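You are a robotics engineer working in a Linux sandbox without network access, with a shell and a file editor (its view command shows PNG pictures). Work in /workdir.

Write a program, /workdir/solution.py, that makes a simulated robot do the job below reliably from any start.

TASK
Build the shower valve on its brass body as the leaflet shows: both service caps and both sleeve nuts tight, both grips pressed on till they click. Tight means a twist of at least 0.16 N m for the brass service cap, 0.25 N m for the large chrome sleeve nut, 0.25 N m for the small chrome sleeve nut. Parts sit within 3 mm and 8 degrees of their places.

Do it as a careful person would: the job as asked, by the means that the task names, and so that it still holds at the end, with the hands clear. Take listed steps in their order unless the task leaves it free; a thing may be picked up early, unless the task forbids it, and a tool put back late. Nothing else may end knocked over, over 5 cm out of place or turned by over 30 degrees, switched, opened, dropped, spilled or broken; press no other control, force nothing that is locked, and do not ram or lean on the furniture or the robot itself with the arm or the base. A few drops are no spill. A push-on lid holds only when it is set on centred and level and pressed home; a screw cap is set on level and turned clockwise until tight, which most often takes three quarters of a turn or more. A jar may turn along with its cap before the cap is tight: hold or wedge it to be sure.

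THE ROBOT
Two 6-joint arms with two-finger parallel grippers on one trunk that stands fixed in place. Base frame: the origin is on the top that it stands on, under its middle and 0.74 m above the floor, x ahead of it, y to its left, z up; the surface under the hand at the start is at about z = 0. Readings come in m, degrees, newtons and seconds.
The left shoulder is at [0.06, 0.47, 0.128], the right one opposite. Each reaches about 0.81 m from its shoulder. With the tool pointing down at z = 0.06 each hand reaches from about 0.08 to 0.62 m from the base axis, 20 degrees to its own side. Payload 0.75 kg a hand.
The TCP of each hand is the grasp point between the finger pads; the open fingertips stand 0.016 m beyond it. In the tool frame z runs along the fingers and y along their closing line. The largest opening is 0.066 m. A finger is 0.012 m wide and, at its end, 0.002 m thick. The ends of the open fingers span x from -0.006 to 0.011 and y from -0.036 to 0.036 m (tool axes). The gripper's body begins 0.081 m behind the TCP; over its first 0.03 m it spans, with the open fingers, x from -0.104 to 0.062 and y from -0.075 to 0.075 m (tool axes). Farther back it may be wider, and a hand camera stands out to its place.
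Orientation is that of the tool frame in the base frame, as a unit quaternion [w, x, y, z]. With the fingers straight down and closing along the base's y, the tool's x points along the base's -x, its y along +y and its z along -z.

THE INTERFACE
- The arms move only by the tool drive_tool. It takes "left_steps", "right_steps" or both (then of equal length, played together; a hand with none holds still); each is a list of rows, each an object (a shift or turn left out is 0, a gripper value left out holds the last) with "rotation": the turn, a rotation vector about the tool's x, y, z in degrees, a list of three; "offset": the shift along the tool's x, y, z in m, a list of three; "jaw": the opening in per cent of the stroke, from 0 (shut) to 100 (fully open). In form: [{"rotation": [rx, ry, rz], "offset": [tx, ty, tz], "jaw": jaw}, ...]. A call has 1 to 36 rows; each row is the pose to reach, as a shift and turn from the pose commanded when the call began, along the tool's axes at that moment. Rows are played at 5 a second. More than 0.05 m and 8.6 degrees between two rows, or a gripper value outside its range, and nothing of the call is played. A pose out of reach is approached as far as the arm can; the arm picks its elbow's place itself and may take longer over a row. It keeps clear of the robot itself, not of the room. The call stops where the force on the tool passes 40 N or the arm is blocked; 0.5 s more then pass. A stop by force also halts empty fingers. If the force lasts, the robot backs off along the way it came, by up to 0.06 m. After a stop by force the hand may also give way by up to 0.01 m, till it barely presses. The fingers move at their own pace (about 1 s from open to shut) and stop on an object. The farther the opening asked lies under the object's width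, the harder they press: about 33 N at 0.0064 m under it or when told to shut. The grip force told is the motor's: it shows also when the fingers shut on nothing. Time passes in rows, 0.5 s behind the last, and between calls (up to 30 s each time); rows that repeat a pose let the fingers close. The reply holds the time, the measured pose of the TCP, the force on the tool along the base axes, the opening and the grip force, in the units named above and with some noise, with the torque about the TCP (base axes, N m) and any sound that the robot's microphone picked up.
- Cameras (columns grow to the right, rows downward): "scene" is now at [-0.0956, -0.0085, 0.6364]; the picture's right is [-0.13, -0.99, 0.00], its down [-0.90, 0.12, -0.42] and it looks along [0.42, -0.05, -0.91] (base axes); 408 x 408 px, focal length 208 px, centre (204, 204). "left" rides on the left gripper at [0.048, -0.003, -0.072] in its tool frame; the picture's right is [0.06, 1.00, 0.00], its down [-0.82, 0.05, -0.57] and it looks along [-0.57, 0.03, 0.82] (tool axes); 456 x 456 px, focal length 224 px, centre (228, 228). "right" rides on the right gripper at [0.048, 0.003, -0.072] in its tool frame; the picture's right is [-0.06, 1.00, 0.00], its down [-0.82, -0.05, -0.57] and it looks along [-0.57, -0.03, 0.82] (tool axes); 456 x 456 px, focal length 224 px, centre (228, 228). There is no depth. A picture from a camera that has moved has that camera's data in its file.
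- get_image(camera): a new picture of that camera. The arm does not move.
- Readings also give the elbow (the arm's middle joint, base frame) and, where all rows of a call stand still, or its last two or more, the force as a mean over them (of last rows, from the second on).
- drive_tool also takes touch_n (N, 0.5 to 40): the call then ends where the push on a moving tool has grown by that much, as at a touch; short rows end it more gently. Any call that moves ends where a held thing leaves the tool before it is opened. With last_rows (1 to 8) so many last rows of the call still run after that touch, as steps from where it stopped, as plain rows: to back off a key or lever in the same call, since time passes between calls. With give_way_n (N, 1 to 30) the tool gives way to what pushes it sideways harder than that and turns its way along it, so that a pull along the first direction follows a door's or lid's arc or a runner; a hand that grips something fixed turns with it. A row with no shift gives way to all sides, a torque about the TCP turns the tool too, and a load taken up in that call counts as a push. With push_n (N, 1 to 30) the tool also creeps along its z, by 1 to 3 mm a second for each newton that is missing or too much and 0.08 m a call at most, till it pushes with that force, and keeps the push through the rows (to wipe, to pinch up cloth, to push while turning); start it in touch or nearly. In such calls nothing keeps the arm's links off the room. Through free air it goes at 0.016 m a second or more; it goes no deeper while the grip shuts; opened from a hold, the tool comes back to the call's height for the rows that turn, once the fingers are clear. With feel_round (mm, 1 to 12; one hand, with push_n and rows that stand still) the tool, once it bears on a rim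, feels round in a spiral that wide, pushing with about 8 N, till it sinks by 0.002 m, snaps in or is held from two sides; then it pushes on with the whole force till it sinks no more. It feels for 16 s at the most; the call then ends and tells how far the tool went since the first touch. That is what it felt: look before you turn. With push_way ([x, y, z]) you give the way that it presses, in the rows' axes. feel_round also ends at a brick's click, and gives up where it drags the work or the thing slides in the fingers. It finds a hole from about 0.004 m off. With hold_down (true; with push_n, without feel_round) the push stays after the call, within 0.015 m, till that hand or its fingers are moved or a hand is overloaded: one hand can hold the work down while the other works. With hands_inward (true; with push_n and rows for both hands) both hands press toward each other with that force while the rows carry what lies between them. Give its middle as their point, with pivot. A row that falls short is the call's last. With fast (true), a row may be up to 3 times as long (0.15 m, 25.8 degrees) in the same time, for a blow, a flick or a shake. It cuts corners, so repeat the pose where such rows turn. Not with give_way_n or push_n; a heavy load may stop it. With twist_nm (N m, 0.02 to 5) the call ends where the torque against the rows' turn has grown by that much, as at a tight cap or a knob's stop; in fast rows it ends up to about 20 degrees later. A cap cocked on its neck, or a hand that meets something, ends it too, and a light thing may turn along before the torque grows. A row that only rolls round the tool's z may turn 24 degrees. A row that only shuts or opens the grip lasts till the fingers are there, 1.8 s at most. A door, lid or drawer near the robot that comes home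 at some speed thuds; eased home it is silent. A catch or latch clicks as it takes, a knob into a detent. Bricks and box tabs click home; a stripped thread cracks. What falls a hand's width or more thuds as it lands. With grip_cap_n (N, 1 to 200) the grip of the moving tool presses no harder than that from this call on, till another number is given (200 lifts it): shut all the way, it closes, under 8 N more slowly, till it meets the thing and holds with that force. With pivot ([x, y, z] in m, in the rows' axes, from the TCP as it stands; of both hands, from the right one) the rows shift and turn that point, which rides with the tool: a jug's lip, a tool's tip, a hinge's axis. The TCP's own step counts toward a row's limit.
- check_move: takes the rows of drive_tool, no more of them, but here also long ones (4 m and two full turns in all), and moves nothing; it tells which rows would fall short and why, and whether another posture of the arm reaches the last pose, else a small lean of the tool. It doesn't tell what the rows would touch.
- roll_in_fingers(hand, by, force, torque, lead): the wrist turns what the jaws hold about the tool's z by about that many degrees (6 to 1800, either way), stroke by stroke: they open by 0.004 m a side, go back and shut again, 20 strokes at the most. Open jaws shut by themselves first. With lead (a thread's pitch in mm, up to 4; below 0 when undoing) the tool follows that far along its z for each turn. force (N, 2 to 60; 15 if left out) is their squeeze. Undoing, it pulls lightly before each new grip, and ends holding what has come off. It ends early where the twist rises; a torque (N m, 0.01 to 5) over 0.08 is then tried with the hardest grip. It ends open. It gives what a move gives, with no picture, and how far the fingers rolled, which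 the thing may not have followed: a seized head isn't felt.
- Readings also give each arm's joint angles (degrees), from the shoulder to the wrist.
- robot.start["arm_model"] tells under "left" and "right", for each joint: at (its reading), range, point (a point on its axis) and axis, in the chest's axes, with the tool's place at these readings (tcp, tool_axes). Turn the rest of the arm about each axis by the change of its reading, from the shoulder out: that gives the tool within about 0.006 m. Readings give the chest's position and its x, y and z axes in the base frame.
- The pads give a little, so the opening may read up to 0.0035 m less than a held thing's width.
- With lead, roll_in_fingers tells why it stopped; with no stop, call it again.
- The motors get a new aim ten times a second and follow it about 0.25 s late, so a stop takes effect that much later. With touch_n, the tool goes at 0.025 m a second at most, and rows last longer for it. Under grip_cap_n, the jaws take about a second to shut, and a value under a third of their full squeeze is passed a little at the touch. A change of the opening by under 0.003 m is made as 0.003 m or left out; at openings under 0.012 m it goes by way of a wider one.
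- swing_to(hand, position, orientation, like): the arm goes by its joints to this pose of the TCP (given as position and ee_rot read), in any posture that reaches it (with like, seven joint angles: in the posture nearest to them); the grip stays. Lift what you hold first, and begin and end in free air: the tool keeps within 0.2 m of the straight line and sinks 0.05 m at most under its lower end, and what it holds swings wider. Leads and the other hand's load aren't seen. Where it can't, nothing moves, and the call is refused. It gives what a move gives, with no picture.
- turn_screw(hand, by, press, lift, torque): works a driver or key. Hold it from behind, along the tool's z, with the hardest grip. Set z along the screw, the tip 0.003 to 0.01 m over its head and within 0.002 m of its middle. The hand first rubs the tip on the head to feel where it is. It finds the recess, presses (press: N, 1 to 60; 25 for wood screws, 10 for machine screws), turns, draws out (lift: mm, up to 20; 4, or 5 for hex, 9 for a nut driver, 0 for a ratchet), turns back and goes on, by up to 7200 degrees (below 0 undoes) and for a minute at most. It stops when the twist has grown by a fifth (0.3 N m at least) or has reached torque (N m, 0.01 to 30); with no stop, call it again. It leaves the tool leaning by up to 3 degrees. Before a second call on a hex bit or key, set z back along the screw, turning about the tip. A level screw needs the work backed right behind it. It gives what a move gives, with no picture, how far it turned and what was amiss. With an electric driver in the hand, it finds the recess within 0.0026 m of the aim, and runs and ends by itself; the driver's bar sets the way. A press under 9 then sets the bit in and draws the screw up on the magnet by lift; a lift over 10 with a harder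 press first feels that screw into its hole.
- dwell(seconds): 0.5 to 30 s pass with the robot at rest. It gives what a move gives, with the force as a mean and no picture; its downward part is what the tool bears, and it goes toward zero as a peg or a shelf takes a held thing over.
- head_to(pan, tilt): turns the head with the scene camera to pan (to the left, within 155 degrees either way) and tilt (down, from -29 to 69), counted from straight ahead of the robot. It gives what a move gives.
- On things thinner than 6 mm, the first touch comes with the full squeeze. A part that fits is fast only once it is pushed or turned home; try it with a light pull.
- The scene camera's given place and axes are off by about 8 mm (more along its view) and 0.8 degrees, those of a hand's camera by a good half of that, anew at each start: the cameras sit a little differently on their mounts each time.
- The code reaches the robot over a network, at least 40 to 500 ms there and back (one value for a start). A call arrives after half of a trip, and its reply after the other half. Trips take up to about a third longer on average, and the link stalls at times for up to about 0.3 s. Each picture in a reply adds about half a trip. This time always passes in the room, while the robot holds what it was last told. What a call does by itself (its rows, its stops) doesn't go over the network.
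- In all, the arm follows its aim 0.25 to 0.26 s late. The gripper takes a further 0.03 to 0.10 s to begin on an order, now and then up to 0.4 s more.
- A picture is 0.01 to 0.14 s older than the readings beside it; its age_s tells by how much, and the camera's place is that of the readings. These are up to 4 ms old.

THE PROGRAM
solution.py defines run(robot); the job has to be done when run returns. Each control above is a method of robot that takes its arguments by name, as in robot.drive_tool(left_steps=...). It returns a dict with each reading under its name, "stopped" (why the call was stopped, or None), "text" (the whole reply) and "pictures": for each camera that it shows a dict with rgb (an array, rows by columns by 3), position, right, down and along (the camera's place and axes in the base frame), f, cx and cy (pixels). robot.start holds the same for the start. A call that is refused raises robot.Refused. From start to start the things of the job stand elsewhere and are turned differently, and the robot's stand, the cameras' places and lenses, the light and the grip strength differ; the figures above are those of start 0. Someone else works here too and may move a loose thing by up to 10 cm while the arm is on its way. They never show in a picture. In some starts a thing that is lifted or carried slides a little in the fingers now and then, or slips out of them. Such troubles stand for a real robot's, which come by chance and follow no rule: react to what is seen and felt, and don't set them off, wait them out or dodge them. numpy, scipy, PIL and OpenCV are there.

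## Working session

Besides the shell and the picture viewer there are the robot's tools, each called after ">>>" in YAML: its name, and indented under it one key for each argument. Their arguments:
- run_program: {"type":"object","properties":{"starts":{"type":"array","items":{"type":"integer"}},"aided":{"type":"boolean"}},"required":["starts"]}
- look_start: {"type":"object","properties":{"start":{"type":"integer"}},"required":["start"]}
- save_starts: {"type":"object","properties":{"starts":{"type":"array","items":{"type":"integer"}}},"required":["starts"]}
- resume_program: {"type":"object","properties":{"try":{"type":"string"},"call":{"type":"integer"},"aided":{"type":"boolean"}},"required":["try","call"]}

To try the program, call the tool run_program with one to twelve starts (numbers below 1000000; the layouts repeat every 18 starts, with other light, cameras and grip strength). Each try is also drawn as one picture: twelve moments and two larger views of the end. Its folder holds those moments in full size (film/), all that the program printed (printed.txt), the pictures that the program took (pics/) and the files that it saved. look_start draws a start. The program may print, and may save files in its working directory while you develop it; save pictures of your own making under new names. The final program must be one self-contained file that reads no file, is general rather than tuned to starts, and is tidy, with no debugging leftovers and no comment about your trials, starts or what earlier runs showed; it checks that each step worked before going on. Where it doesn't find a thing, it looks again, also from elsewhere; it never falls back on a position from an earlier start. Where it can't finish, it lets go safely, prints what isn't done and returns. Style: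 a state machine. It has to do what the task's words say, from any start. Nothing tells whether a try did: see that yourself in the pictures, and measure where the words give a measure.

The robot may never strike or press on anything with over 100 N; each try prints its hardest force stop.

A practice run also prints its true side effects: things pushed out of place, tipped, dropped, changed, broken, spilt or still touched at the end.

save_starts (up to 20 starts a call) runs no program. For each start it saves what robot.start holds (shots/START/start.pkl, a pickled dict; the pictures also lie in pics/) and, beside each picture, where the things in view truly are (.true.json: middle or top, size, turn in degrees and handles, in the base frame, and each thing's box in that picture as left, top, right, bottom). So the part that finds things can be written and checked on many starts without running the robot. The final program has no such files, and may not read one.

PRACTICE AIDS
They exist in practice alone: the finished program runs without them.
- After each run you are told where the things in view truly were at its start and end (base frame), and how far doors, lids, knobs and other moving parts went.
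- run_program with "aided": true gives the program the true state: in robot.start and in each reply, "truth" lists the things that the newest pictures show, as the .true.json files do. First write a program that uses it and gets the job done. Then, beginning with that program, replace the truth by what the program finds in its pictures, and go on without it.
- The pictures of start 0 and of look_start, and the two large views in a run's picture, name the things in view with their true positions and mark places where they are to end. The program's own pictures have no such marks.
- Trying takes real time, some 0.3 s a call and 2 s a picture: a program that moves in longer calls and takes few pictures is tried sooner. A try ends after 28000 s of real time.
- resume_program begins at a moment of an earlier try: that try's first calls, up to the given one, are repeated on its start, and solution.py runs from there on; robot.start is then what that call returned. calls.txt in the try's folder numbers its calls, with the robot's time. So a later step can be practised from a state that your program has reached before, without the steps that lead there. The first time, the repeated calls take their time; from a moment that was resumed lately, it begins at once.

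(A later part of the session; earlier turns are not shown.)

```bash
cd /workdir; ls; ls -la src; wc -l src/*.py
```

```text
__pycache__
ba.pkl
ba.py
bak
cal.py
cal2.py
cv.py
fing.py
fr.py
kin.py
layouts.pkl
lib.py
lib0.py
mk.sh
mont.py
mv.py
mv2.py
old_d_arm.py
pics
plot.py
ports.py
pv.py
runs
s2.py
shots
solution.py
src
st.py
start0
t1.py
t10.py
t11.py
t12.py
t13.py
t14.py
t15.py
t16.py
t17.py
t18.py
t19.py
t2.py
t20.py
t21.py
t3.py
t4.py
t5.py
t6.py
t7.py
t8.py
t9.py
tt.py
v
total 156
drwxr-xr-x  2 agent agent  4096 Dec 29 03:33 .
drwxr-xr-x 10 agent agent  4096 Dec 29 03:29 ..
-rw-r--r--  1 agent agent  5091 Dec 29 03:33 a_geometry.py
-rw-r--r--  1 agent agent 16003 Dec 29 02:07 b_board.py
-rw-r--r--  1 agent agent 10897 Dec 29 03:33 c_parts.py
-rw-r--r--  1 agent agent  3685 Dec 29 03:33 c_spot.py
-rw-r--r--  1 agent agent 13778 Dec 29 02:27 d_arm.py
-rw-r--r--  1 agent agent  2767 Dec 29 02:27 dev_base.py
-rw-r--r--  1 agent agent  1593 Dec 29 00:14 dev_cal.py
-rw-r--r--  1 agent agent  2154 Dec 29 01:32 dev_data.py
-rw-r--r--  1 agent agent  3331 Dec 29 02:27 dev_job.py
-rw-r--r--  1 agent agent  6831 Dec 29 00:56 dev_mech.py
-rw-r--r--  1 agent agent  1789 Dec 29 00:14 dev_photo.py
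-rw-r--r--  1 agent agent  1123 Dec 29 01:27 dev_run.py
-rw-r--r--  1 agent agent   538 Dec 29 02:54 dev_skip.py
-rw-r--r--  1 agent agent 10114 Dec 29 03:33 e_scene.py
-rw-r--r--  1 agent agent 10292 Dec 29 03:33 f_plan.py
-rw-r--r--  1 agent agent  5761 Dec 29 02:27 g_cell.py
-rw-r--r--  1 agent agent  6515 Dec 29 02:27 h_skills.py
-rw-r--r--  1 agent agent 15612 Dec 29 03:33 i_job.py
   151 src/a_geometry.py
   325 src/b_board.py
   207 src/c_parts.py
    70 src/c_spot.py
   287 src/d_arm.py
    52 src/dev_base.py
    29 src/dev_cal.py
    36 src/dev_data.py
    45 src/dev_job.py
   111 src/dev_mech.py
    32 src/dev_photo.py
    16 src/dev_run.py
    15 src/dev_skip.py
   192 src/e_scene.py
   195 src/f_plan.py
   117 src/g_cell.py
   155 src/h_skills.py
   349 src/i_job.py
  2384 total
```

```bash
cd /workdir; cat src/a_geometry.py src/c_parts.py src/c_spot.py
```

```text
from collections import Counter
from contextlib import suppress
from copy import copy
from functools import cache, cached_property

import cv2
import numpy as np
from scipy.spatial.transform import Rotation

MM = 0.001
DEG = np.pi / 180
UP = np.array([0.0, 0.0, 1.0])


class Trouble(Exception):
    """A step did not work out."""


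# --------------------------------------------------------------------------
# Geometry. Poses are 4 x 4 matrices; lengths are metres, angles radians.
# --------------------------------------------------------------------------

def rot_z(angle):
    c, s = np.cos(angle), np.sin(angle)
    return np.array([[c, -s, 0], [s, c, 0], [0, 0, 1]])


def rot_y(angle):
    c, s = np.cos(angle), np.sin(angle)
    return np.array([[c, 0, s], [0, 1, 0], [-s, 0, c]])


def turn(vector):
    return cv2.Rodrigues(np.asarray(vector, float))[0]


def turn_vector(rotation):
    return Rotation.from_matrix(rotation).as_rotvec()


def pose(position=(0, 0, 0), rotation=None):
    matrix = np.eye(4)
    matrix[:3, 3] = position
    if rotation is not None:
        matrix[:3, :3] = rotation
    return matrix


def inverse(matrix):
    return pose(-matrix[:3, :3].T @ matrix[:3, 3], matrix[:3, :3].T)


def apply(matrix, points):
    return np.asarray(points) @ matrix[:3, :3].T + matrix[:3, 3]


def nudged(matrix, change):
    """The pose shifted by change[:3] and turned about its origin by change[3:]."""
    return pose(matrix[:3, 3] + change[:3], turn(change[3:]) @ matrix[:3, :3])


def difference(target, origin):
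    """The change that takes origin to target; the reverse of nudged."""
    return np.r_[target[:3, 3] - origin[:3, 3], turn_vector(target[:3, :3] @ origin[:3, :3].T)]


def raised(matrix, height):
    return pose(matrix[:3, 3] + height * UP, matrix[:3, :3])


def line(start, end, step):
    """The poses after start on the straight way to end."""
    change = difference(end, start)
    count = int(norm(change[:3]) / step) + 1
    return [nudged(start, change * k / count) for k in range(1, count + 1)]


def eased(poses):
    """The poses after the first, with the last step taken ever more slowly."""
    before = poses[max(len(poses) - 2, 0)]
    step = difference(poses[-1], before)
    return poses[1:-1] + [nudged(before, share * step) for share in (0.5, 0.75, 0.88, 0.95, 1)]


def norm(vector):
    return float(np.linalg.norm(vector))


def unit(vectors):
    return vectors / (np.linalg.norm(vectors, axis=-1, keepdims=True) + 1e-12)


def turn_between(start, end):
    """The smallest rotation that takes one direction to another."""
    axis = np.cross(start, end)
    return turn(unit(axis) * np.arctan2(norm(axis), np.dot(start, end)))


def grid(xs, ys, z=0.0):
    return np.stack(np.meshgrid(xs, ys, [z], indexing="ij"), -1)[:, :, 0]


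def slopes(function, size, step=1e-6):
    """The value of a function at zero and its Jacobian there."""
    value = function(np.zeros(size))
    return value, np.stack([(function(step * e) - value) / step for e in np.eye(size)], -1)


# --------------------------------------------------------------------------
# Kinematics of one arm, with its six moving joints.
# --------------------------------------------------------------------------

UPPER_ARM = np.array([0.05955, 0.0, 0.3])
FOREARM = 0.3
WRIST_TO_TCP = 0.1997
ELBOW_OFFSET = np.arctan2(UPPER_ARM[0], UPPER_ARM[2])
WRIST_REACH = 0.598
JOINT_LOW = np.array([-170, -98, 15, -80, 8, -170]) * DEG
JOINT_HIGH = np.array([170, 66, 168, 80, 122, 170]) * DEG
ROLL_LIMIT = 160 * DEG


def forward(joints, shoulder):
    upper = rot_z(joints[0]) @ rot_y(joints[1])
    fore = upper @ rot_y(joints[2])
    tool = fore @ rot_z(joints[3]) @ rot_y(joints[4]) @ rot_z(joints[5])
    return pose(shoulder + upper @ UPPER_ARM + FOREARM * fore[:, 2] + WRIST_TO_TCP * tool[:, 2], tool)


def solve_joints(tool, shoulder):
    """Elbow-up joint angles; the elbow is straight if the pose is out of reach."""
    wrist = tool[:3, 3] - WRIST_TO_TCP * tool[:3, 2] - shoulder
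    heading = np.arctan2(wrist[1], wrist[0])
    upper = norm(UPPER_ARM)
    bend = np.arccos(np.clip((wrist @ wrist - upper ** 2 - FOREARM ** 2) / (2 * upper * FOREARM), -1, 1))
    lift = (np.arctan2(norm(wrist[:2]), wrist[2]) - ELBOW_OFFSET
            - np.arctan2(FOREARM * np.sin(bend), upper + FOREARM * np.cos(bend)))
    elbow = bend + ELBOW_OFFSET
    hand = (rot_z(heading) @ rot_y(lift + elbow)).T @ tool[:3, :3]
    return np.array([heading, lift, elbow, np.arctan2(hand[1, 2], hand[0, 2]),
                     np.arccos(np.clip(hand[2, 2], -1, 1)), np.arctan2(hand[2, 1], -hand[2, 0])])


def gravity_load(joints):
    """Rough torques of the arm's own weight on the shoulder, elbow and wrist joints."""
    fore = joints[1] + joints[2]
    tool_out = np.sin(fore) * np.cos(joints[4]) + np.cos(fore) * np.cos(joints[3]) * np.sin(joints[4])
    roll = -0.62 * np.sin(fore) * np.sin(joints[3]) * np.sin(joints[4])
    elbow = 3.35 * np.sin(fore) + 0.62 * tool_out
    return np.array([elbow + 6.05 * np.sin(joints[1] + ELBOW_OFFSET), elbow, roll, 0.62 * tool_out])


# --------------------------------------------------------------------------
# The loose parts. Each is a stack of cylinders; its frame lies in the middle
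# of its foot, with z along its axis.
# --------------------------------------------------------------------------

BACKGROUND, GREEN, RED, BLUE, BRASS, WHITE, BLACK, GREY = range(8)
UPRIGHT, LYING, INVERTED = range(3)


class Kind:
    """A kind of part. Tiers are (foot, top, radius, colour of the side, colour of the ends), in mm.

    The key is the number of the tier that is easiest to spot from above.
    """

    def __init__(self, name, key, tiers):
        self.name, self.key = name, key
        tiers = np.array(tiers, float)
        self.foot, self.top, self.radii = tiers[:, :3].T * MM
        self.colours = tiers[:, 3:].astype(int)
        self.height, self.radius = self.top.max(), self.radii.max()
        slope = np.arctan2(self.radius - self.radii[0], self.foot[self.radii.argmax()])
        self.tilts = (0.0, np.pi / 2 - slope, np.pi)

    def resting(self, tilt, under=(1, 0, 0)):
        """Its pose on the table, middle over the origin, tilted toward a given side of it."""
        rotation = rot_y(tilt) @ rot_z(-np.arctan2(under[1], under[0]))
        lowest = (np.array([self.foot, self.top]) * np.cos(tilt) - self.radii * np.sin(tilt)).min()
        return pose([*(-self.height / 2 * rotation[:2, 2]), -lowest], rotation)

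    def cast(self, eye, rays):
        """The colours and distances that rays from eye meet, all in the part's frame."""
        rays = rays[..., None, :]
        square = (rays[..., :2] ** 2).sum(-1) + 1e-12
        middle = -(rays[..., :2] @ eye[:2]) / square
        half = middle ** 2 - (eye[:2] @ eye[:2] - self.radii ** 2) / square
        root = np.sqrt(np.maximum(half, 0))
        ends = [(level - eye[2]) / (rays[..., 2] + 1e-12) for level in (self.foot, self.top)]
        enter = np.maximum(middle - root, np.minimum(*ends))
        hit = (half > 0) & (enter < np.minimum(middle + root, np.maximum(*ends)))
        colours = np.where(enter > middle - root, self.colours[:, 1], self.colours[:, 0])
        distance = np.where(hit, enter, np.inf)
        first = distance.argmin(-1)[..., None]
        return np.where(hit.any(-1), np.take_along_axis(colours, first, -1)[..., 0], BACKGROUND), distance.min(-1)

    def distance(self, points):
        """How far points in the part's frame are at least from it."""
        radius, height = np.linalg.norm(points[..., :2], axis=-1, keepdims=True), points[..., 2:]
        return np.maximum(radius - self.radii, np.maximum(self.foot - height, height - self.top)).min(-1)

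    def edges(self, eye):
        """Points on the rims and on the sides' outlines, with their tangents and outward directions."""
        points, tangents, outward = [], [], []
        for foot, top, radius in zip(self.foot, self.top, self.radii):
            angles = np.linspace(0, 2 * np.pi, int(12 + radius / (0.6 * MM)), endpoint=False)
            ring = np.c_[np.cos(angles), np.sin(angles), 0 * angles]
            for level in (top,) if top - foot < MM else (foot, top):
                points.append(radius * ring + level * UP)
                tangents.append(np.cross(UP, ring))
                outward.append(ring)
            levels = np.arange(foot + MM, top - 0.5 * MM, 2 * MM)
            if norm(eye[:2]) > 1.3 * radius and len(levels):
                for angle in np.arctan2(eye[1], eye[0]) + np.array([-1, 1]) * np.arccos(radius / norm(eye[:2])):
                    out = np.tile([np.cos(angle), np.sin(angle), 0], (len(levels), 1))
                    points.append(radius * out + levels[:, None] * UP)
                    tangents.append(0 * out + UP)
                    outward.append(out)
        return np.vstack(points), np.vstack(tangents), np.vstack(outward)


KINDS = {kind.name: kind for kind in (
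    Kind("strainer", 2, [(0, 2, 7.5, BLACK, BLACK), (2, 23, 7.5, GREY, GREY), (23, 30, 7.8, BLACK, BLACK)]),
    Kind("check valve", 1, [(0, 18, 5.55, WHITE, WHITE), (18, 28, 7.8, GREEN, GREEN)]),
    Kind("service cap", 0, [(0, 34, 15.5, BRASS, BRASS)]),
    Kind("thermostat cartridge", 4, [(0, 8, 15.5, BRASS, BRASS), (8, 18, 15.5, GREY, GREY), (18, 28.5, 15.5, BRASS, BRASS),
                                  (28.5, 32.3, 19.5, BRASS, BRASS), (32.3, 47, 12.5, WHITE, WHITE), (47, 66, 4.5, BRASS, BRASS)]),
    Kind("flow cartridge", 4, [(0, 8, 12, BLUE, BLUE), (8, 15, 12, GREY, GREY), (15, 25, 12, BLUE, BLUE),
                            (25, 28.7, 15.5, BLUE, BLUE), (28.7, 39, 9.7, WHITE, WHITE), (39, 58, 4, BRASS, BRASS)]),
    Kind("large nut", 1, [(0, 22, 25.3, GREY, WHITE), (22, 22.05, 13, BLACK, BLACK)]),
    Kind("small nut", 1, [(0, 22, 21.3, GREY, WHITE), (22, 22.05, 10.3, BLACK, BLACK)]),
    Kind("stop ring", 0, [(0, 9, 19.85, RED, RED), (9, 9.05, 12.8, BACKGROUND, BACKGROUND)]),
    Kind("temperature grip", 1, [(0, 27.5, 22.5, GREY, WHITE), (27.5, 28, 15.6, RED, RED)]),
    Kind("flow grip", 1, [(0, 27.5, 18.5, GREY, WHITE), (27.5, 28, 12.2, BLACK, BLACK)]),
)}


class Part:
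    """A part and its pose: on the table, on the body or, while it is held, in the tool's frame."""

    def __init__(self, kind, place):
        self.kind, self.pose = kind, place
        self.score, self.weight = 0.0, 0.0
        self.studied = False

    @property
    def belief(self):
        return self.score * self.weight / (self.weight + 3)

    def absorb(self, seen):
        """Takes in a sighting; near and recent ones count most."""
        self.weight = 0.75 * self.weight + seen.weight
        share = seen.weight / self.weight
        self.score += share * (seen.score - self.score)
        if seen.score > LIKELY:
            self.pose = nudged(self.pose, share * difference(seen.pose, self.pose))

    def repeats(self, other):
        return (self.kind is other.kind and norm(self.middle - other.middle) < 6 * MM
                and self.pose[:3, 2] @ other.pose[:3, 2] > np.cos(20 * DEG))

    def overlaps(self, other):
        return norm((self.middle - other.middle)[:2]) < 0.85 * (self.kind.radius + other.kind.radius)

    @property
    def middle(self):
        return apply(self.pose, self.kind.height / 2 * UP)

    @property
    def way(self):
        return UPRIGHT if self.pose[2, 2] > 0.8 else INVERTED if self.pose[2, 2] < -0.8 else LYING

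    @property
    def top(self):
        return self.outline()[:, 2].max()

    def outline(self):
        angles = np.arange(8) * np.pi / 4
        rim = self.kind.radius * np.c_[np.cos(angles), np.sin(angles), 0 * angles]
        return apply(self.pose, np.vstack([rim, rim + self.kind.height * UP]))


def ramp(value, low, high):
    return np.clip((value - low) / (high - low), 0, 1)


def likeness(colour, level):
    """How much colours look like each class, from 0 to 1. Level is the brightness of the mat."""
    red, green, blue = np.moveaxis(np.log(colour + 8), -1, 0)
    light = np.maximum(np.maximum(red, green), blue) - np.log(level + 8)
    warm = red - blue
    plain = ramp(np.abs(red - green), 0.4, 0.25) * ramp(np.abs(green - blue), 0.4, 0.25)
    classes = np.zeros(colour.shape[:-1] + (8,), np.float32)
    classes[..., GREEN] = ramp(green - np.maximum(red, blue), 0.05, 0.25)
    classes[..., RED] = ramp(red - np.maximum(green, blue), 0.5, 0.8)
    classes[..., BLUE] = ramp(-warm, 0.55, 0.9)
    classes[..., BRASS] = ramp(green - blue - 0.3 * light, 0.4, 0.75) * ramp(warm, 0.25, 0.5) * ramp(np.abs(red - green - 0.4), 0.45, 0.3)
    classes[..., WHITE] = plain * ramp(warm, -0.17, -0.05) * ramp(light, -0.6, -0.2)
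    classes[..., BLACK] = ramp(light - 2 * np.minimum(warm, 0), -0.5, -1.1) * ramp(warm, 0.6, 0.35)
    classes[..., BACKGROUND] = classes[..., GREY] = plain * ramp(warm, -0.03, -0.15) * ramp(light, -1.2, -0.8)
    return classes


def part_edges(picture, kind, part):
    """The edges that the part should show in the picture, and the colours on both their sides."""
    to_part = inverse(part)
    eye = apply(to_part, picture.camera[:3, 3])
    points, tangents, outward = kind.edges(eye)
    camera = to_part @ picture.camera
    pixels, normals = image_normals(picture, camera, points, tangents, outward)
    near, far = (np.stack([kind.cast(eye, picture.rays(pixels + side * gap * normals) @ part[:3, :3])[0]
                           for side in (-1, 1)], 1) for gap in (0.15, 2.0))
    plain = np.isin(near, (BACKGROUND, GREY))
    seen = kind.cast(eye, points - eye)[1] > 0.995
    keep = seen & (near[:, 0] != near[:, 1]) & ~plain.all(1) & (near == far).all(1)
    keep &= picture.shows(pixels) & ~behind_fingers(picture, apply(part, points), pixels)
    return points[keep], pixels[keep], normals[keep], near[keep]


def find_edges(picture, part, reach):
    """Points on the part's edges that the picture shows, with their pixels and the edges' normals there."""
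    points, pixels, normals, colours = part_edges(picture, part.kind, part.pose)
    if not len(points):
        return points, pixels, normals
    search = EdgeSearch(picture.rgb, pixels, normals, reach)
    sides = likeness(np.stack([search.inside, search.outside]), picture.level)
    match = np.ones(search.drop.shape[:2])
    for side in (0, 1):
        colour = colours[:, side, None, None]
        change = np.take_along_axis(sides[side] - sides[1 - side], colour, 2)[..., 0]
        match = np.minimum(match, np.where(np.isin(colour[..., 0], (BACKGROUND, GREY)), 1, change))
    found, strength = search.best(np.linalg.norm(search.drop, axis=2), match > 0.25)
    good = strength > 6
    return points[good], found[good], normals[good]


def fit_part(pictures, part, sigma, reaches, slop=1e-3):
    """Refines a part's pose on its edges in some pictures, each of which may be shifted by slop pixels."""
    to_foot = pose(-part.kind.height / 2 * UP)
    start = frame = part.pose @ inverse(to_foot)
    views, shifts = [copy(picture) for picture in pictures], np.zeros((len(pictures), 2))
    for reach in reaches:
        edges = [find_edges(view, Part(part.kind, frame @ to_foot), reach) for view in views]
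        if sum(len(points) for points, _, _ in edges) < 8:
            return part.pose

        def misses(change):
            moved = nudged(frame, change[:6]) @ to_foot
            return np.concatenate([((view.project(apply(moved, points)) + shift - found) * normals).sum(1)
                                   for view, shift, (points, found, normals) in zip(views, change[6:].reshape(-1, 2), edges)])

        change, _ = robust_fit(misses, np.r_[difference(frame, start), shifts.ravel()],
                               np.r_[sigma, [slop] * shifts.size], max(0.4, reach / 6), 1.0)
        frame, shifts = nudged(frame, change[:6]), shifts + change[6:].reshape(-1, 2)
        for view, picture, shift in zip(views, pictures, shifts):
            view.centre = picture.centre + shift
    return frame @ to_foot


# --------------------------------------------------------------------------
# Finding the loose things in a hand camera's picture.
# --------------------------------------------------------------------------

SIGHT_RANGE = 0.45
SURE, LIKELY, UNLIKE = 0.55, 0.4, 0.22
TABLE_SIGMA = [10 * MM, 10 * MM, 1e-6, 1e-5, 1e-5, 15 * DEG]
HOLDER_BOX = np.array([[-50, -22, 0], [50, 22, 14]]) * MM


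def resemblance(picture, part):
    """How well the colours in and around a part's outline agree with it, up to 1; None if it is out of view."""
    corners = picture.project(part.outline())
    low, high = corners.min(0), corners.max(0)
    if (high - low).max() > 400:
        return None
    rim = max(0.15 * (high - low).min(), 3)
    pixels = grid(*np.linspace(low - rim, high + rim, 30).T)[..., :2]
    eye = apply(inverse(part.pose), picture.camera[:3, 3])
    rays = picture.rays(pixels)
    colours, depth = part.kind.cast(eye, rays @ part.pose[:3, :3])
    points = picture.camera[:3, 3] + rays * np.minimum(depth, 1)[..., None]
    column, row = np.clip(pixels.round().astype(int), 0, picture.size - 1).transpose(2, 0, 1)
    visible = picture.shows(pixels, 0) & ~behind_fingers(picture, points, pixels)
    inside = colours != BACKGROUND
    near = visible & (cv2.dilate(inside.astype(np.uint8), np.ones((7, 7))) > 0) & (colours != GREY)
    colours, classes = colours[near], picture.classes[row[near], column[near]]
    counts = np.bincount(colours, minlength=8)
    if (visible & inside).sum() < 0.7 * inside.sum() or np.count_nonzero(counts) < 2:
        return None
    scores = [classes[colours == c, c].mean() - classes[colours != c, c].mean() for c in np.flatnonzero(counts)]
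    return float(np.exp(np.average(np.log(np.maximum(scores, 0.08)), weights=counts[counts > 0] ** 0.5)))


def key_spots(picture, kind):
    """Places on the table where the picture shows a disc like the kind's key tier."""
    cell, key = 2 * MM, kind.key
    span = np.arange(-0.36, 0.36, cell)
    table = picture.camera[:3, 3] * [1, 1, 0] + grid(span, span, (kind.foot[key] + kind.top[key]) / 2)
    evidence = np.where(picture.fingers, 0, picture.classes[..., kind.colours[key, 1]])
    radius = np.linalg.norm(grid(np.arange(-14, 15), np.arange(-14, 15)), axis=2) * cell
    disc, rim = radius < kind.radii[key], np.abs(radius - kind.radii[key] - 4 * MM) < 2.5 * MM
    response = cv2.filter2D(sample(evidence, picture.project(table)), -1, disc / disc.sum() - rim / rim.sum())
    return table[(response > 0.25) & (response == cv2.dilate(response, np.ones((9, 9))))] * [1, 1, 0]


def examine(picture, part, sigma=TABLE_SIGMA):
    """The part as this picture shows it near its place, with its resemblance as its score; None if out of view."""
    score = resemblance(picture, part)
    if score is None:
        return None
    fitted = Part(part.kind, fit_part([picture], part, sigma, (5, 3, 2)))
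    fitted.score = resemblance(picture, fitted) or 0.0
    if fitted.score < 0.8 * score:
        fitted.pose, fitted.score = part.pose, score
    fitted.weight = norm(picture.camera[:3, 3] - fitted.middle) ** -2
    return fitted


def locate_holder(picture, body):
    """The pose of the wooden holder, or None."""
    def inside(points, growth):
        return (np.abs(points[..., :2]) < HOLDER_BOX[1, :2] + growth).all(-1)

    evidence = np.where(picture.fingers, 0.0, 1.0 * is_wood(picture.rgb) - is_mat(picture.rgb))
    xs, ys = picture.camera[:2, 3:] + [-0.25, 0.25]
    score, holder = best_footprint(picture, evidence, 10 * MM, inside, xs, ys, np.arange(0, 180, 10) * DEG, 0.08)
    return holder if score > 0.65 and norm(holder[:3, 3] - apply(body, [0.05, 0, 0])) > 0.11 else None
```

```bash
cd /workdir; cat src/b_board.py
```

```text
# --------------------------------------------------------------------------
# Pictures and the valve body in them. The body's frame lies on the table
# under the thermostat port, x toward the flow port and y toward HOT.
# --------------------------------------------------------------------------

BOARD_X = (-45 * MM, 140 * MM)
BOARD_Y = 115 * MM
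BOARD_TOP = 12 * MM
BOARD_BEVEL = 1.1 * MM
LABEL_X = (-38.7 * MM, -23 * MM)
LABEL_Y = (50.2 * MM, 89.7 * MM)
MAT_TINT = np.array([0.735, 0.855, 1.0])
BOARD_EDGE, HOT_EDGE, COLD_EDGE, BORE_EDGE = range(4)
EDGE_CHANNELS = np.array([[1, 0, -1], [1, -1, 0], [-1, 0, 1], [-0.5, -0.5, 0]])


class Port:
    """A threaded socket on the body: its place, the edge of its bore and its outer radius."""

    def __init__(self, x, y, edge_height, bore, outer):
        self.place = np.array([x, y, 0.0]) * MM
        self.edge_height = edge_height * MM
        self.bore = bore * MM
        self.outer = outer * MM


PORTS = {
    "hot": Port(0, 70, 60.4, 8.15, 11.6),
    "cold": Port(0, -70, 60.4, 8.15, 11.6),
    "thermostat": Port(0, 0, 70.1, 15.9, 20.8),
    "flow": Port(84.8, 0, 66.6, 12.55, 16.6),
}


class Picture:
    """A picture, white-balanced on the blue mat, and the pose of its camera."""

    def __init__(self, data, tint=None):
        raw = np.asarray(data["rgb"], np.float32)
        colours = raw[::3, ::3].reshape(-1, 3)
        red, blue = colours[:, 0], colours[:, 2]
        mat = colours[(blue > 45) & (blue < 200) & (red < 0.94 * blue) & (red > 0.5 * blue)]
        if len(mat) > 1500 or tint is None:
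            tint = np.median(mat / mat[:, 2:], 0) if len(mat) else MAT_TINT
        self.tint = tint
        self.rgb = raw * (MAT_TINT / tint * tint[1] / MAT_TINT[1]).astype(np.float32)
        self.level = float(np.median(mat[:, 1]) / MAT_TINT[1]) if len(mat) > 300 else 110.0
        self.size = np.array(raw.shape[1::-1])
        self.focal = data["f"]
        self.centre = np.array([data["cx"], data["cy"]]) - 0.5
        axes = np.stack([data["right"], data["down"], data["along"]], 1)
        self.camera = pose(data["position"], Rotation.from_matrix(axes).as_matrix())
        self.fingers = np.zeros(raw.shape[:2], bool)

    @cached_property
    def classes(self):
        return likeness(self.rgb, self.level)

    def project(self, points, camera=None):
        camera = self.camera if camera is None else camera
        local = (points - camera[:3, 3]) @ camera[:3, :3]
        return self.centre + self.focal * local[..., :2] / np.maximum(local[..., 2:], 1e-4)

    def rays(self, pixels):
        flat = (np.asarray(pixels, float) - self.centre) / self.focal
        return flat @ self.camera[:3, :2].T + self.camera[:3, 2]

    def at_height(self, pixels, height):
        """Where the rays through these pixels meet a level plane."""
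        rays, eye = self.rays(pixels), self.camera[:3, 3]
        return eye + rays * (height - eye[2]) / np.minimum(rays[..., 2:], -1e-3)

    def shows(self, pixels, margin=3):
        return ((pixels > margin) & (pixels < self.size - 1 - margin)).all(-1)


def sample(image, pixels):
    """Interpolated values at a two-dimensional array of pixel positions."""
    pixels = np.clip(pixels, -9, 9999).astype(np.float32)
    return cv2.remap(image, pixels[..., 0], pixels[..., 1], cv2.INTER_LINEAR)


def is_wood(colour):
    red, green, blue = np.moveaxis(colour + 3, -1, 0)
    return (red > 1.25 * blue) & (red < 3.3 * blue) & (red < 1.7 * green) & (red > 35)


def is_warm(colour):
    red, green, blue = np.moveaxis(colour + 3, -1, 0)
    return (red > 1.25 * blue) & (red < 1.9 * green) & (red > 40)


def is_mat(colour):
    red, green, blue = np.moveaxis(colour + 3, -1, 0)
    return (blue > 1.08 * red) & (blue > 25) & (blue > green)


class EdgeSearch:
    """Colour profiles across expected edges, in half-pixel steps from inside to outside."""

    def __init__(self, image, pixels, normals, reach):
        self.pixels, self.normals = pixels, normals
        steps = np.arange(-reach - 3, reach + 3.01, 0.5)
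        along = normals[:, None, ::-1] * [1, -1]
        across = pixels[:, None] + steps[None, :, None] * normals[:, None]
        self.profile = sum(sample(image, across + k * along) for k in (-1, 0, 1)) / 3
        self.steps = steps[6:-6]
        self.inside, self.outside = self.profile[:, 2:-10], self.profile[:, 10:-2]
        p = self.profile
        self.drop = (p[:, 4:-8] + p[:, 5:-7] - p[:, 7:-5] - p[:, 8:-4]) / 2

    def best(self, strength, allowed):
        """The strongest allowed edge of each profile: its pixel position and strength."""
        peak = np.zeros(strength.shape, bool)
        peak[:, 1:-1] = (strength[:, 1:-1] >= strength[:, :-2]) & (strength[:, 1:-1] > strength[:, 2:])
        score = np.where(allowed & peak, strength, 0)
        row, i = np.arange(len(score)), np.clip(score.argmax(1), 1, score.shape[1] - 2)
        before, top, after = strength[row, i - 1], strength[row, i], strength[row, i + 1]
        shift = np.clip((before - after) / np.minimum(before - 2 * top + after, -1e-6), -1, 1)
        return self.pixels + (self.steps[i] + 0.25 * shift)[:, None] * self.normals, score[row, i]


def image_normals(picture, camera, points, tangents, outward):
    """Pixel positions of points on edges, and the edges' outward normals in the picture."""
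    pixels = picture.project(points, camera)
    along = unit(picture.project(points + 1e-4 * tangents, camera) - pixels)
    normals = along[:, ::-1] * [1, -1]
    side = ((picture.project(points + 1e-4 * outward, camera) - pixels) * normals).sum(1)
    return pixels, normals * np.where(side < 0, -1, 1)[:, None]


def robust_fit(misses, prior_offset, prior_sigma, scale, noise):
    """Gauss-Newton on pixel misses with a prior. Gives the change and the misses' information."""
    size = len(prior_sigma)
    value, jacobian = slopes(misses, size)
    stiffness = np.diag(1 / np.asarray(prior_sigma) ** 2)
    change = np.zeros(size)
    for width in (4 * scale, 2 * scale, scale, scale, scale):
        weight = 1 / (1 + ((value + jacobian @ change) / width) ** 2) / noise ** 2
        information = jacobian.T @ (jacobian * weight[:, None])
        change = -np.linalg.solve(information + stiffness, jacobian.T @ (value * weight) + stiffness @ prior_offset)
    return change, information


def rectangle_edges(xs, ys, height, kind, counts, inset):
    rows = []
    for axis, count in enumerate(counts):
        ends = (ys, xs)[axis]
        for sign, level in zip((-1, 1), (xs, ys)[axis]):
            side = np.zeros((count, 7))
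            side[:, axis], side[:, 2], side[:, 3 + axis], side[:, 6] = level, height, sign, kind
            side[:, 1 - axis] = np.linspace(ends[0] + inset, ends[1] - inset, count)
            rows.append(side)
    return np.vstack(rows)


def body_edges(eye, open_ports):
    """Points on the body's edges as seen from eye: position, outward direction and kind."""
    board = rectangle_edges(BOARD_X, (-BOARD_Y, BOARD_Y), BOARD_TOP - BOARD_BEVEL, BOARD_EDGE, (50, 44), 7 * MM)
    board[((eye - board[:, :3]) * board[:, 3:6]).sum(1) > 0, 2] = BOARD_BEVEL
    edges = [board,
             rectangle_edges(LABEL_X, LABEL_Y, BOARD_TOP, HOT_EDGE, (12, 6), 3 * MM),
             rectangle_edges(LABEL_X, (-LABEL_Y[1], -LABEL_Y[0]), BOARD_TOP, COLD_EDGE, (12, 6), 3 * MM)]
    angles = np.arange(20) * np.pi / 10
    ring = np.c_[np.cos(angles), np.sin(angles), 0 * angles]
    for port in (PORTS[name] for name in open_ports):
        edges.append(np.c_[port.place + port.edge_height * UP + port.bore * ring, ring, np.full(20, BORE_EDGE)])
    return np.vstack(edges)


def track_body(picture, camera, sigma, reaches, open_ports=()):
    """Refines a camera's pose in the body's frame. Gives it, its information and the count of edges."""
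    start, information, count = camera, np.zeros((6, 6)), 0
    for reach in reaches:
        edges = body_edges(camera[:3, 3], open_ports if reach <= 3 else ())
        points, outward, kind = edges[:, :3], edges[:, 3:6], edges[:, 6:].astype(int)
        pixels, normals = image_normals(picture, camera, points, np.cross(UP, outward), outward)
        search = EdgeSearch(picture.rgb, pixels, normals, reach)
        inside, outside = search.inside + 3, search.outside
        allowed = np.select(
            [kind == BOARD_EDGE, kind == HOT_EDGE, kind == COLD_EDGE],
            [is_wood(inside) & is_mat(outside),
             (inside[..., 0] > 1.8 * inside[..., 1]) & is_wood(outside),
             (inside[..., 2] > 1.2 * inside[..., 0]) & is_wood(outside)],
            is_warm(outside) & (inside[..., 0] > 1.3 * inside[..., 2]) & (inside[..., 1] < 0.7 * outside[..., 1]))
        found, strength = search.best((search.drop * EDGE_CHANNELS[kind]).sum(2), allowed)
        good = (strength > 8) & picture.shows(found)
        if good.sum() < 12:
            return start, np.zeros((6, 6)), 0

        def misses(change):
            return ((picture.project(points[good], nudged(camera, change)) - found[good]) * normals[good]).sum(1)

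        change, information = robust_fit(misses, difference(camera, start), sigma, max(0.3, reach / 8), 0.5)
        count = int((np.abs(misses(change)) < 0.5).sum())
        camera = nudged(camera, change)
    return camera, information, count


def best_footprint(picture, evidence, height, inside, xs, ys, yaws, extent):
    """The table pose of a shape, given by inside(points, growth), that the evidence fits best."""
    cell = 2 * MM
    half = int(extent / cell)
    table = grid(np.arange(xs[0] - half * cell, xs[1] + half * cell, cell),
                 np.arange(ys[0] - half * cell, ys[1] + half * cell, cell), height)
    top_view = sample(evidence.astype(np.float32), picture.project(table))
    local = grid(np.arange(-half, half + 1) * cell, np.arange(-half, half + 1) * cell)
    results = []
    for yaw in yaws:
        turned = local @ rot_z(yaw)
        template = (2.0 * inside(turned, 0) - inside(turned, 15 * MM)).astype(np.float32)
        score = cv2.matchTemplate(top_view, template, cv2.TM_CCORR) / np.abs(template).sum()
        i, j = np.unravel_index(score.argmax(), score.shape)
        results.append((score[i, j], pose(table[i + half, j + half] * [1, 1, 0], rot_z(yaw))))
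    return max(results, key=lambda result: result[0])


def locate_board(picture, near=None):
    """The body's rough pose from the wood and brass in a picture, or None."""
    def inside(points, growth):
        x, y = points[..., 0], points[..., 1]
        return (x > BOARD_X[0] - growth) & (x < BOARD_X[1] + growth) & (np.abs(y) < BOARD_Y + growth)

    xs, ys, yaws = (0.1, 0.45), (-0.3, 0.3), np.arange(-30, 31, 3) * DEG
    if near is not None:
        xs, ys = near[:2, 3:] + [-0.07, 0.07]
        yaws = np.arctan2(near[1, 0], near[0, 0]) + np.arange(-10, 11, 2) * DEG
    evidence = 1.0 * is_warm(picture.rgb) - is_mat(picture.rgb)
    score, body = best_footprint(picture, evidence, BOARD_TOP, inside, xs, ys, yaws, 0.23)
    return body if score > 0.4 else None


LEAFLET_HALF_WIDTH = 0.21
LEAFLET_DEPTH = 0.195
LEAFLET_HEIGHT = 0.265
LEAFLET_SLOPE = 1.58


def locate_leaflet(pictures, near, spread):
    """The pose of the middle of the leaflet's lower edge, within spread (x, y, yaw) of a pose; or None."""
    along, up = np.linspace(-1, 1, 29) * LEAFLET_HALF_WIDTH, np.linspace(0.008, 0.07, 8)
    rim = [[0.005, y, 0.008] for y in along] + [[z / LEAFLET_SLOPE, s * 0.204, z] for z in up for s in (-1, 1)]
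    beside = [[-0.008, y, 0] for y in along] + [[z / LEAFLET_SLOPE, s * 0.224, z] for z in up for s in (-1, 1)]
    xs, ys, yaws = (np.arange(-width, width, step) for width, step in zip(spread, (3 * MM, 5 * MM, 1.5 * DEG)))
    places = apply(near, grid(xs, ys)).reshape(-1, 1, 3)
    turns = [near[:3, :3] @ rot_z(yaw) for yaw in yaws]
    scores = np.zeros((len(turns), len(places)))
    for picture in pictures:
        mat = is_mat(picture.rgb)
        paper = ~mat & (picture.rgb.min(2) > 0.95 * picture.level)
        evidence = np.where(picture.fingers, 0, 1.0 * paper - mat).astype(np.float32)
        for score, turned in zip(scores, turns):
            for sign, points in ((1, rim), (-1, beside)):
                score += sign * sample(evidence, picture.project(places + np.array(points) @ turned.T)).mean(1)
    i, j = np.unravel_index(scores.argmax(), scores.shape)
    return pose(places[j, 0], turns[i]) if scores[i, j] > 0.9 else None


# --------------------------------------------------------------------------
# The fingers in a hand camera's picture.
# --------------------------------------------------------------------------

FULL_OPENING = 66 * MM
FINGERTIP = 16 * MM
FINGER_OUTLINE = np.array([[13.87, 13.26, -9], [9.4, 0.2, 16.36], [-0.72, 0.02, 16.0], [-9.91, 2.56, -9]]) * MM
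FINGER_HULL = np.array([[9.8, 0, 16.6], [-1.2, 0, 16.3], [9.8, 2.5, 16.6], [14.5, 14, -9], [-10.5, 2, -9],
                        [22, 35, -50], [24, 48, -58], [-34, 6, -75], [-20, 70, -75]]) * MM


def finger_mask(picture, growth):
    """The pixels that the fingers cover, and those up to growth pixels from them."""
    mask = np.zeros(picture.rgb.shape[:2], np.uint8)
    for side in (-1, 1):
        pixels = picture.project((FINGER_HULL + [0, picture.opening / 2, 0]) * [1, side, 1], picture.mount)
        cv2.fillConvexPoly(mask, cv2.convexHull(pixels.round().astype(np.int32)), 1)
    return cv2.dilate(mask, np.ones((2 * growth + 1,) * 2)) > 0


def behind_fingers(picture, points, pixels):
    """Which points the fingers hide; they hide nothing that lies between them."""
    column, row = np.moveaxis(np.clip(pixels.round().astype(int), 0, picture.size - 1), -1, 0)
    aside = np.abs(apply(picture.mount @ inverse(picture.camera), points)[..., 1]) - picture.opening / 2
    return picture.fingers[row, column] & (aside > -1.5 * MM)


def finger_edges(opening):
    """Points on the outline of both fingertips in the tool's frame, with tangents and outward directions."""
    points, tangents, outward = [], [], []
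    for side in (-1, 1):
        corners = (FINGER_OUTLINE + [0, opening / 2, 0]) * [1, side, 1]
        for i, first, last, count, out in ((0, 0, 0.9, 14, 1), (1, 0.2, 0.8, 6, 0), (2, 0.1, 1, 14, 0)):
            step = corners[i + 1] - corners[i]
            points.append(corners[i] + step * np.linspace(first, last, count)[:, None])
            tangents.append(np.tile(unit(step), (count, 1)))
            outward.append(np.tile([1.0, 0, 0] if out else [0, -side, 0.0], (count, 1)))
    return np.vstack(points), np.vstack(tangents), np.vstack(outward)


def measure_fingers(pictures, mount):
    """The camera's pose in the tool's frame from the open fingers, with its information, or None."""
    picture = pictures[0]
    bright = np.percentile([p.rgb.max(2) for p in pictures], 75, axis=0).astype(np.float32)
    points, tangents, outward = finger_edges(FULL_OPENING)
    normals = image_normals(picture, mount, points, tangents, outward)[1]
    clipped = cv2.GaussianBlur(np.minimum(bright, 80), (0, 0), 1.5)
    span = np.arange(-16, 16.1, 1.0) * MM
    shifts = np.vstack([grid(span, span, z).reshape(-1, 3) for z in span[::4]])
    pixels = picture.project(points - shifts[:, None], mount)
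    contrast = (sample(clipped, pixels + 2.5 * normals) - sample(clipped, pixels - 2.5 * normals)).mean(1)
    camera = nudged(mount, np.r_[shifts[contrast.argmax()], 0, 0, 0])
    for reach in (5, 3, 2):
        search = EdgeSearch(bright, *image_normals(picture, camera, points, tangents, outward), reach)
        found, strength = search.best(-search.drop, search.inside < 55)
        good = strength > 12
        if good.sum() < 35:
            return None

        def misses(change):
            return ((picture.project(points, nudged(camera, change)) - found) * search.normals).sum(1)[good]

        change, information = robust_fit(misses, difference(camera, mount), [0.01] * 3 + [DEG] * 3, 0.4, 0.6)
        camera = nudged(camera, change)
    return camera, information
```

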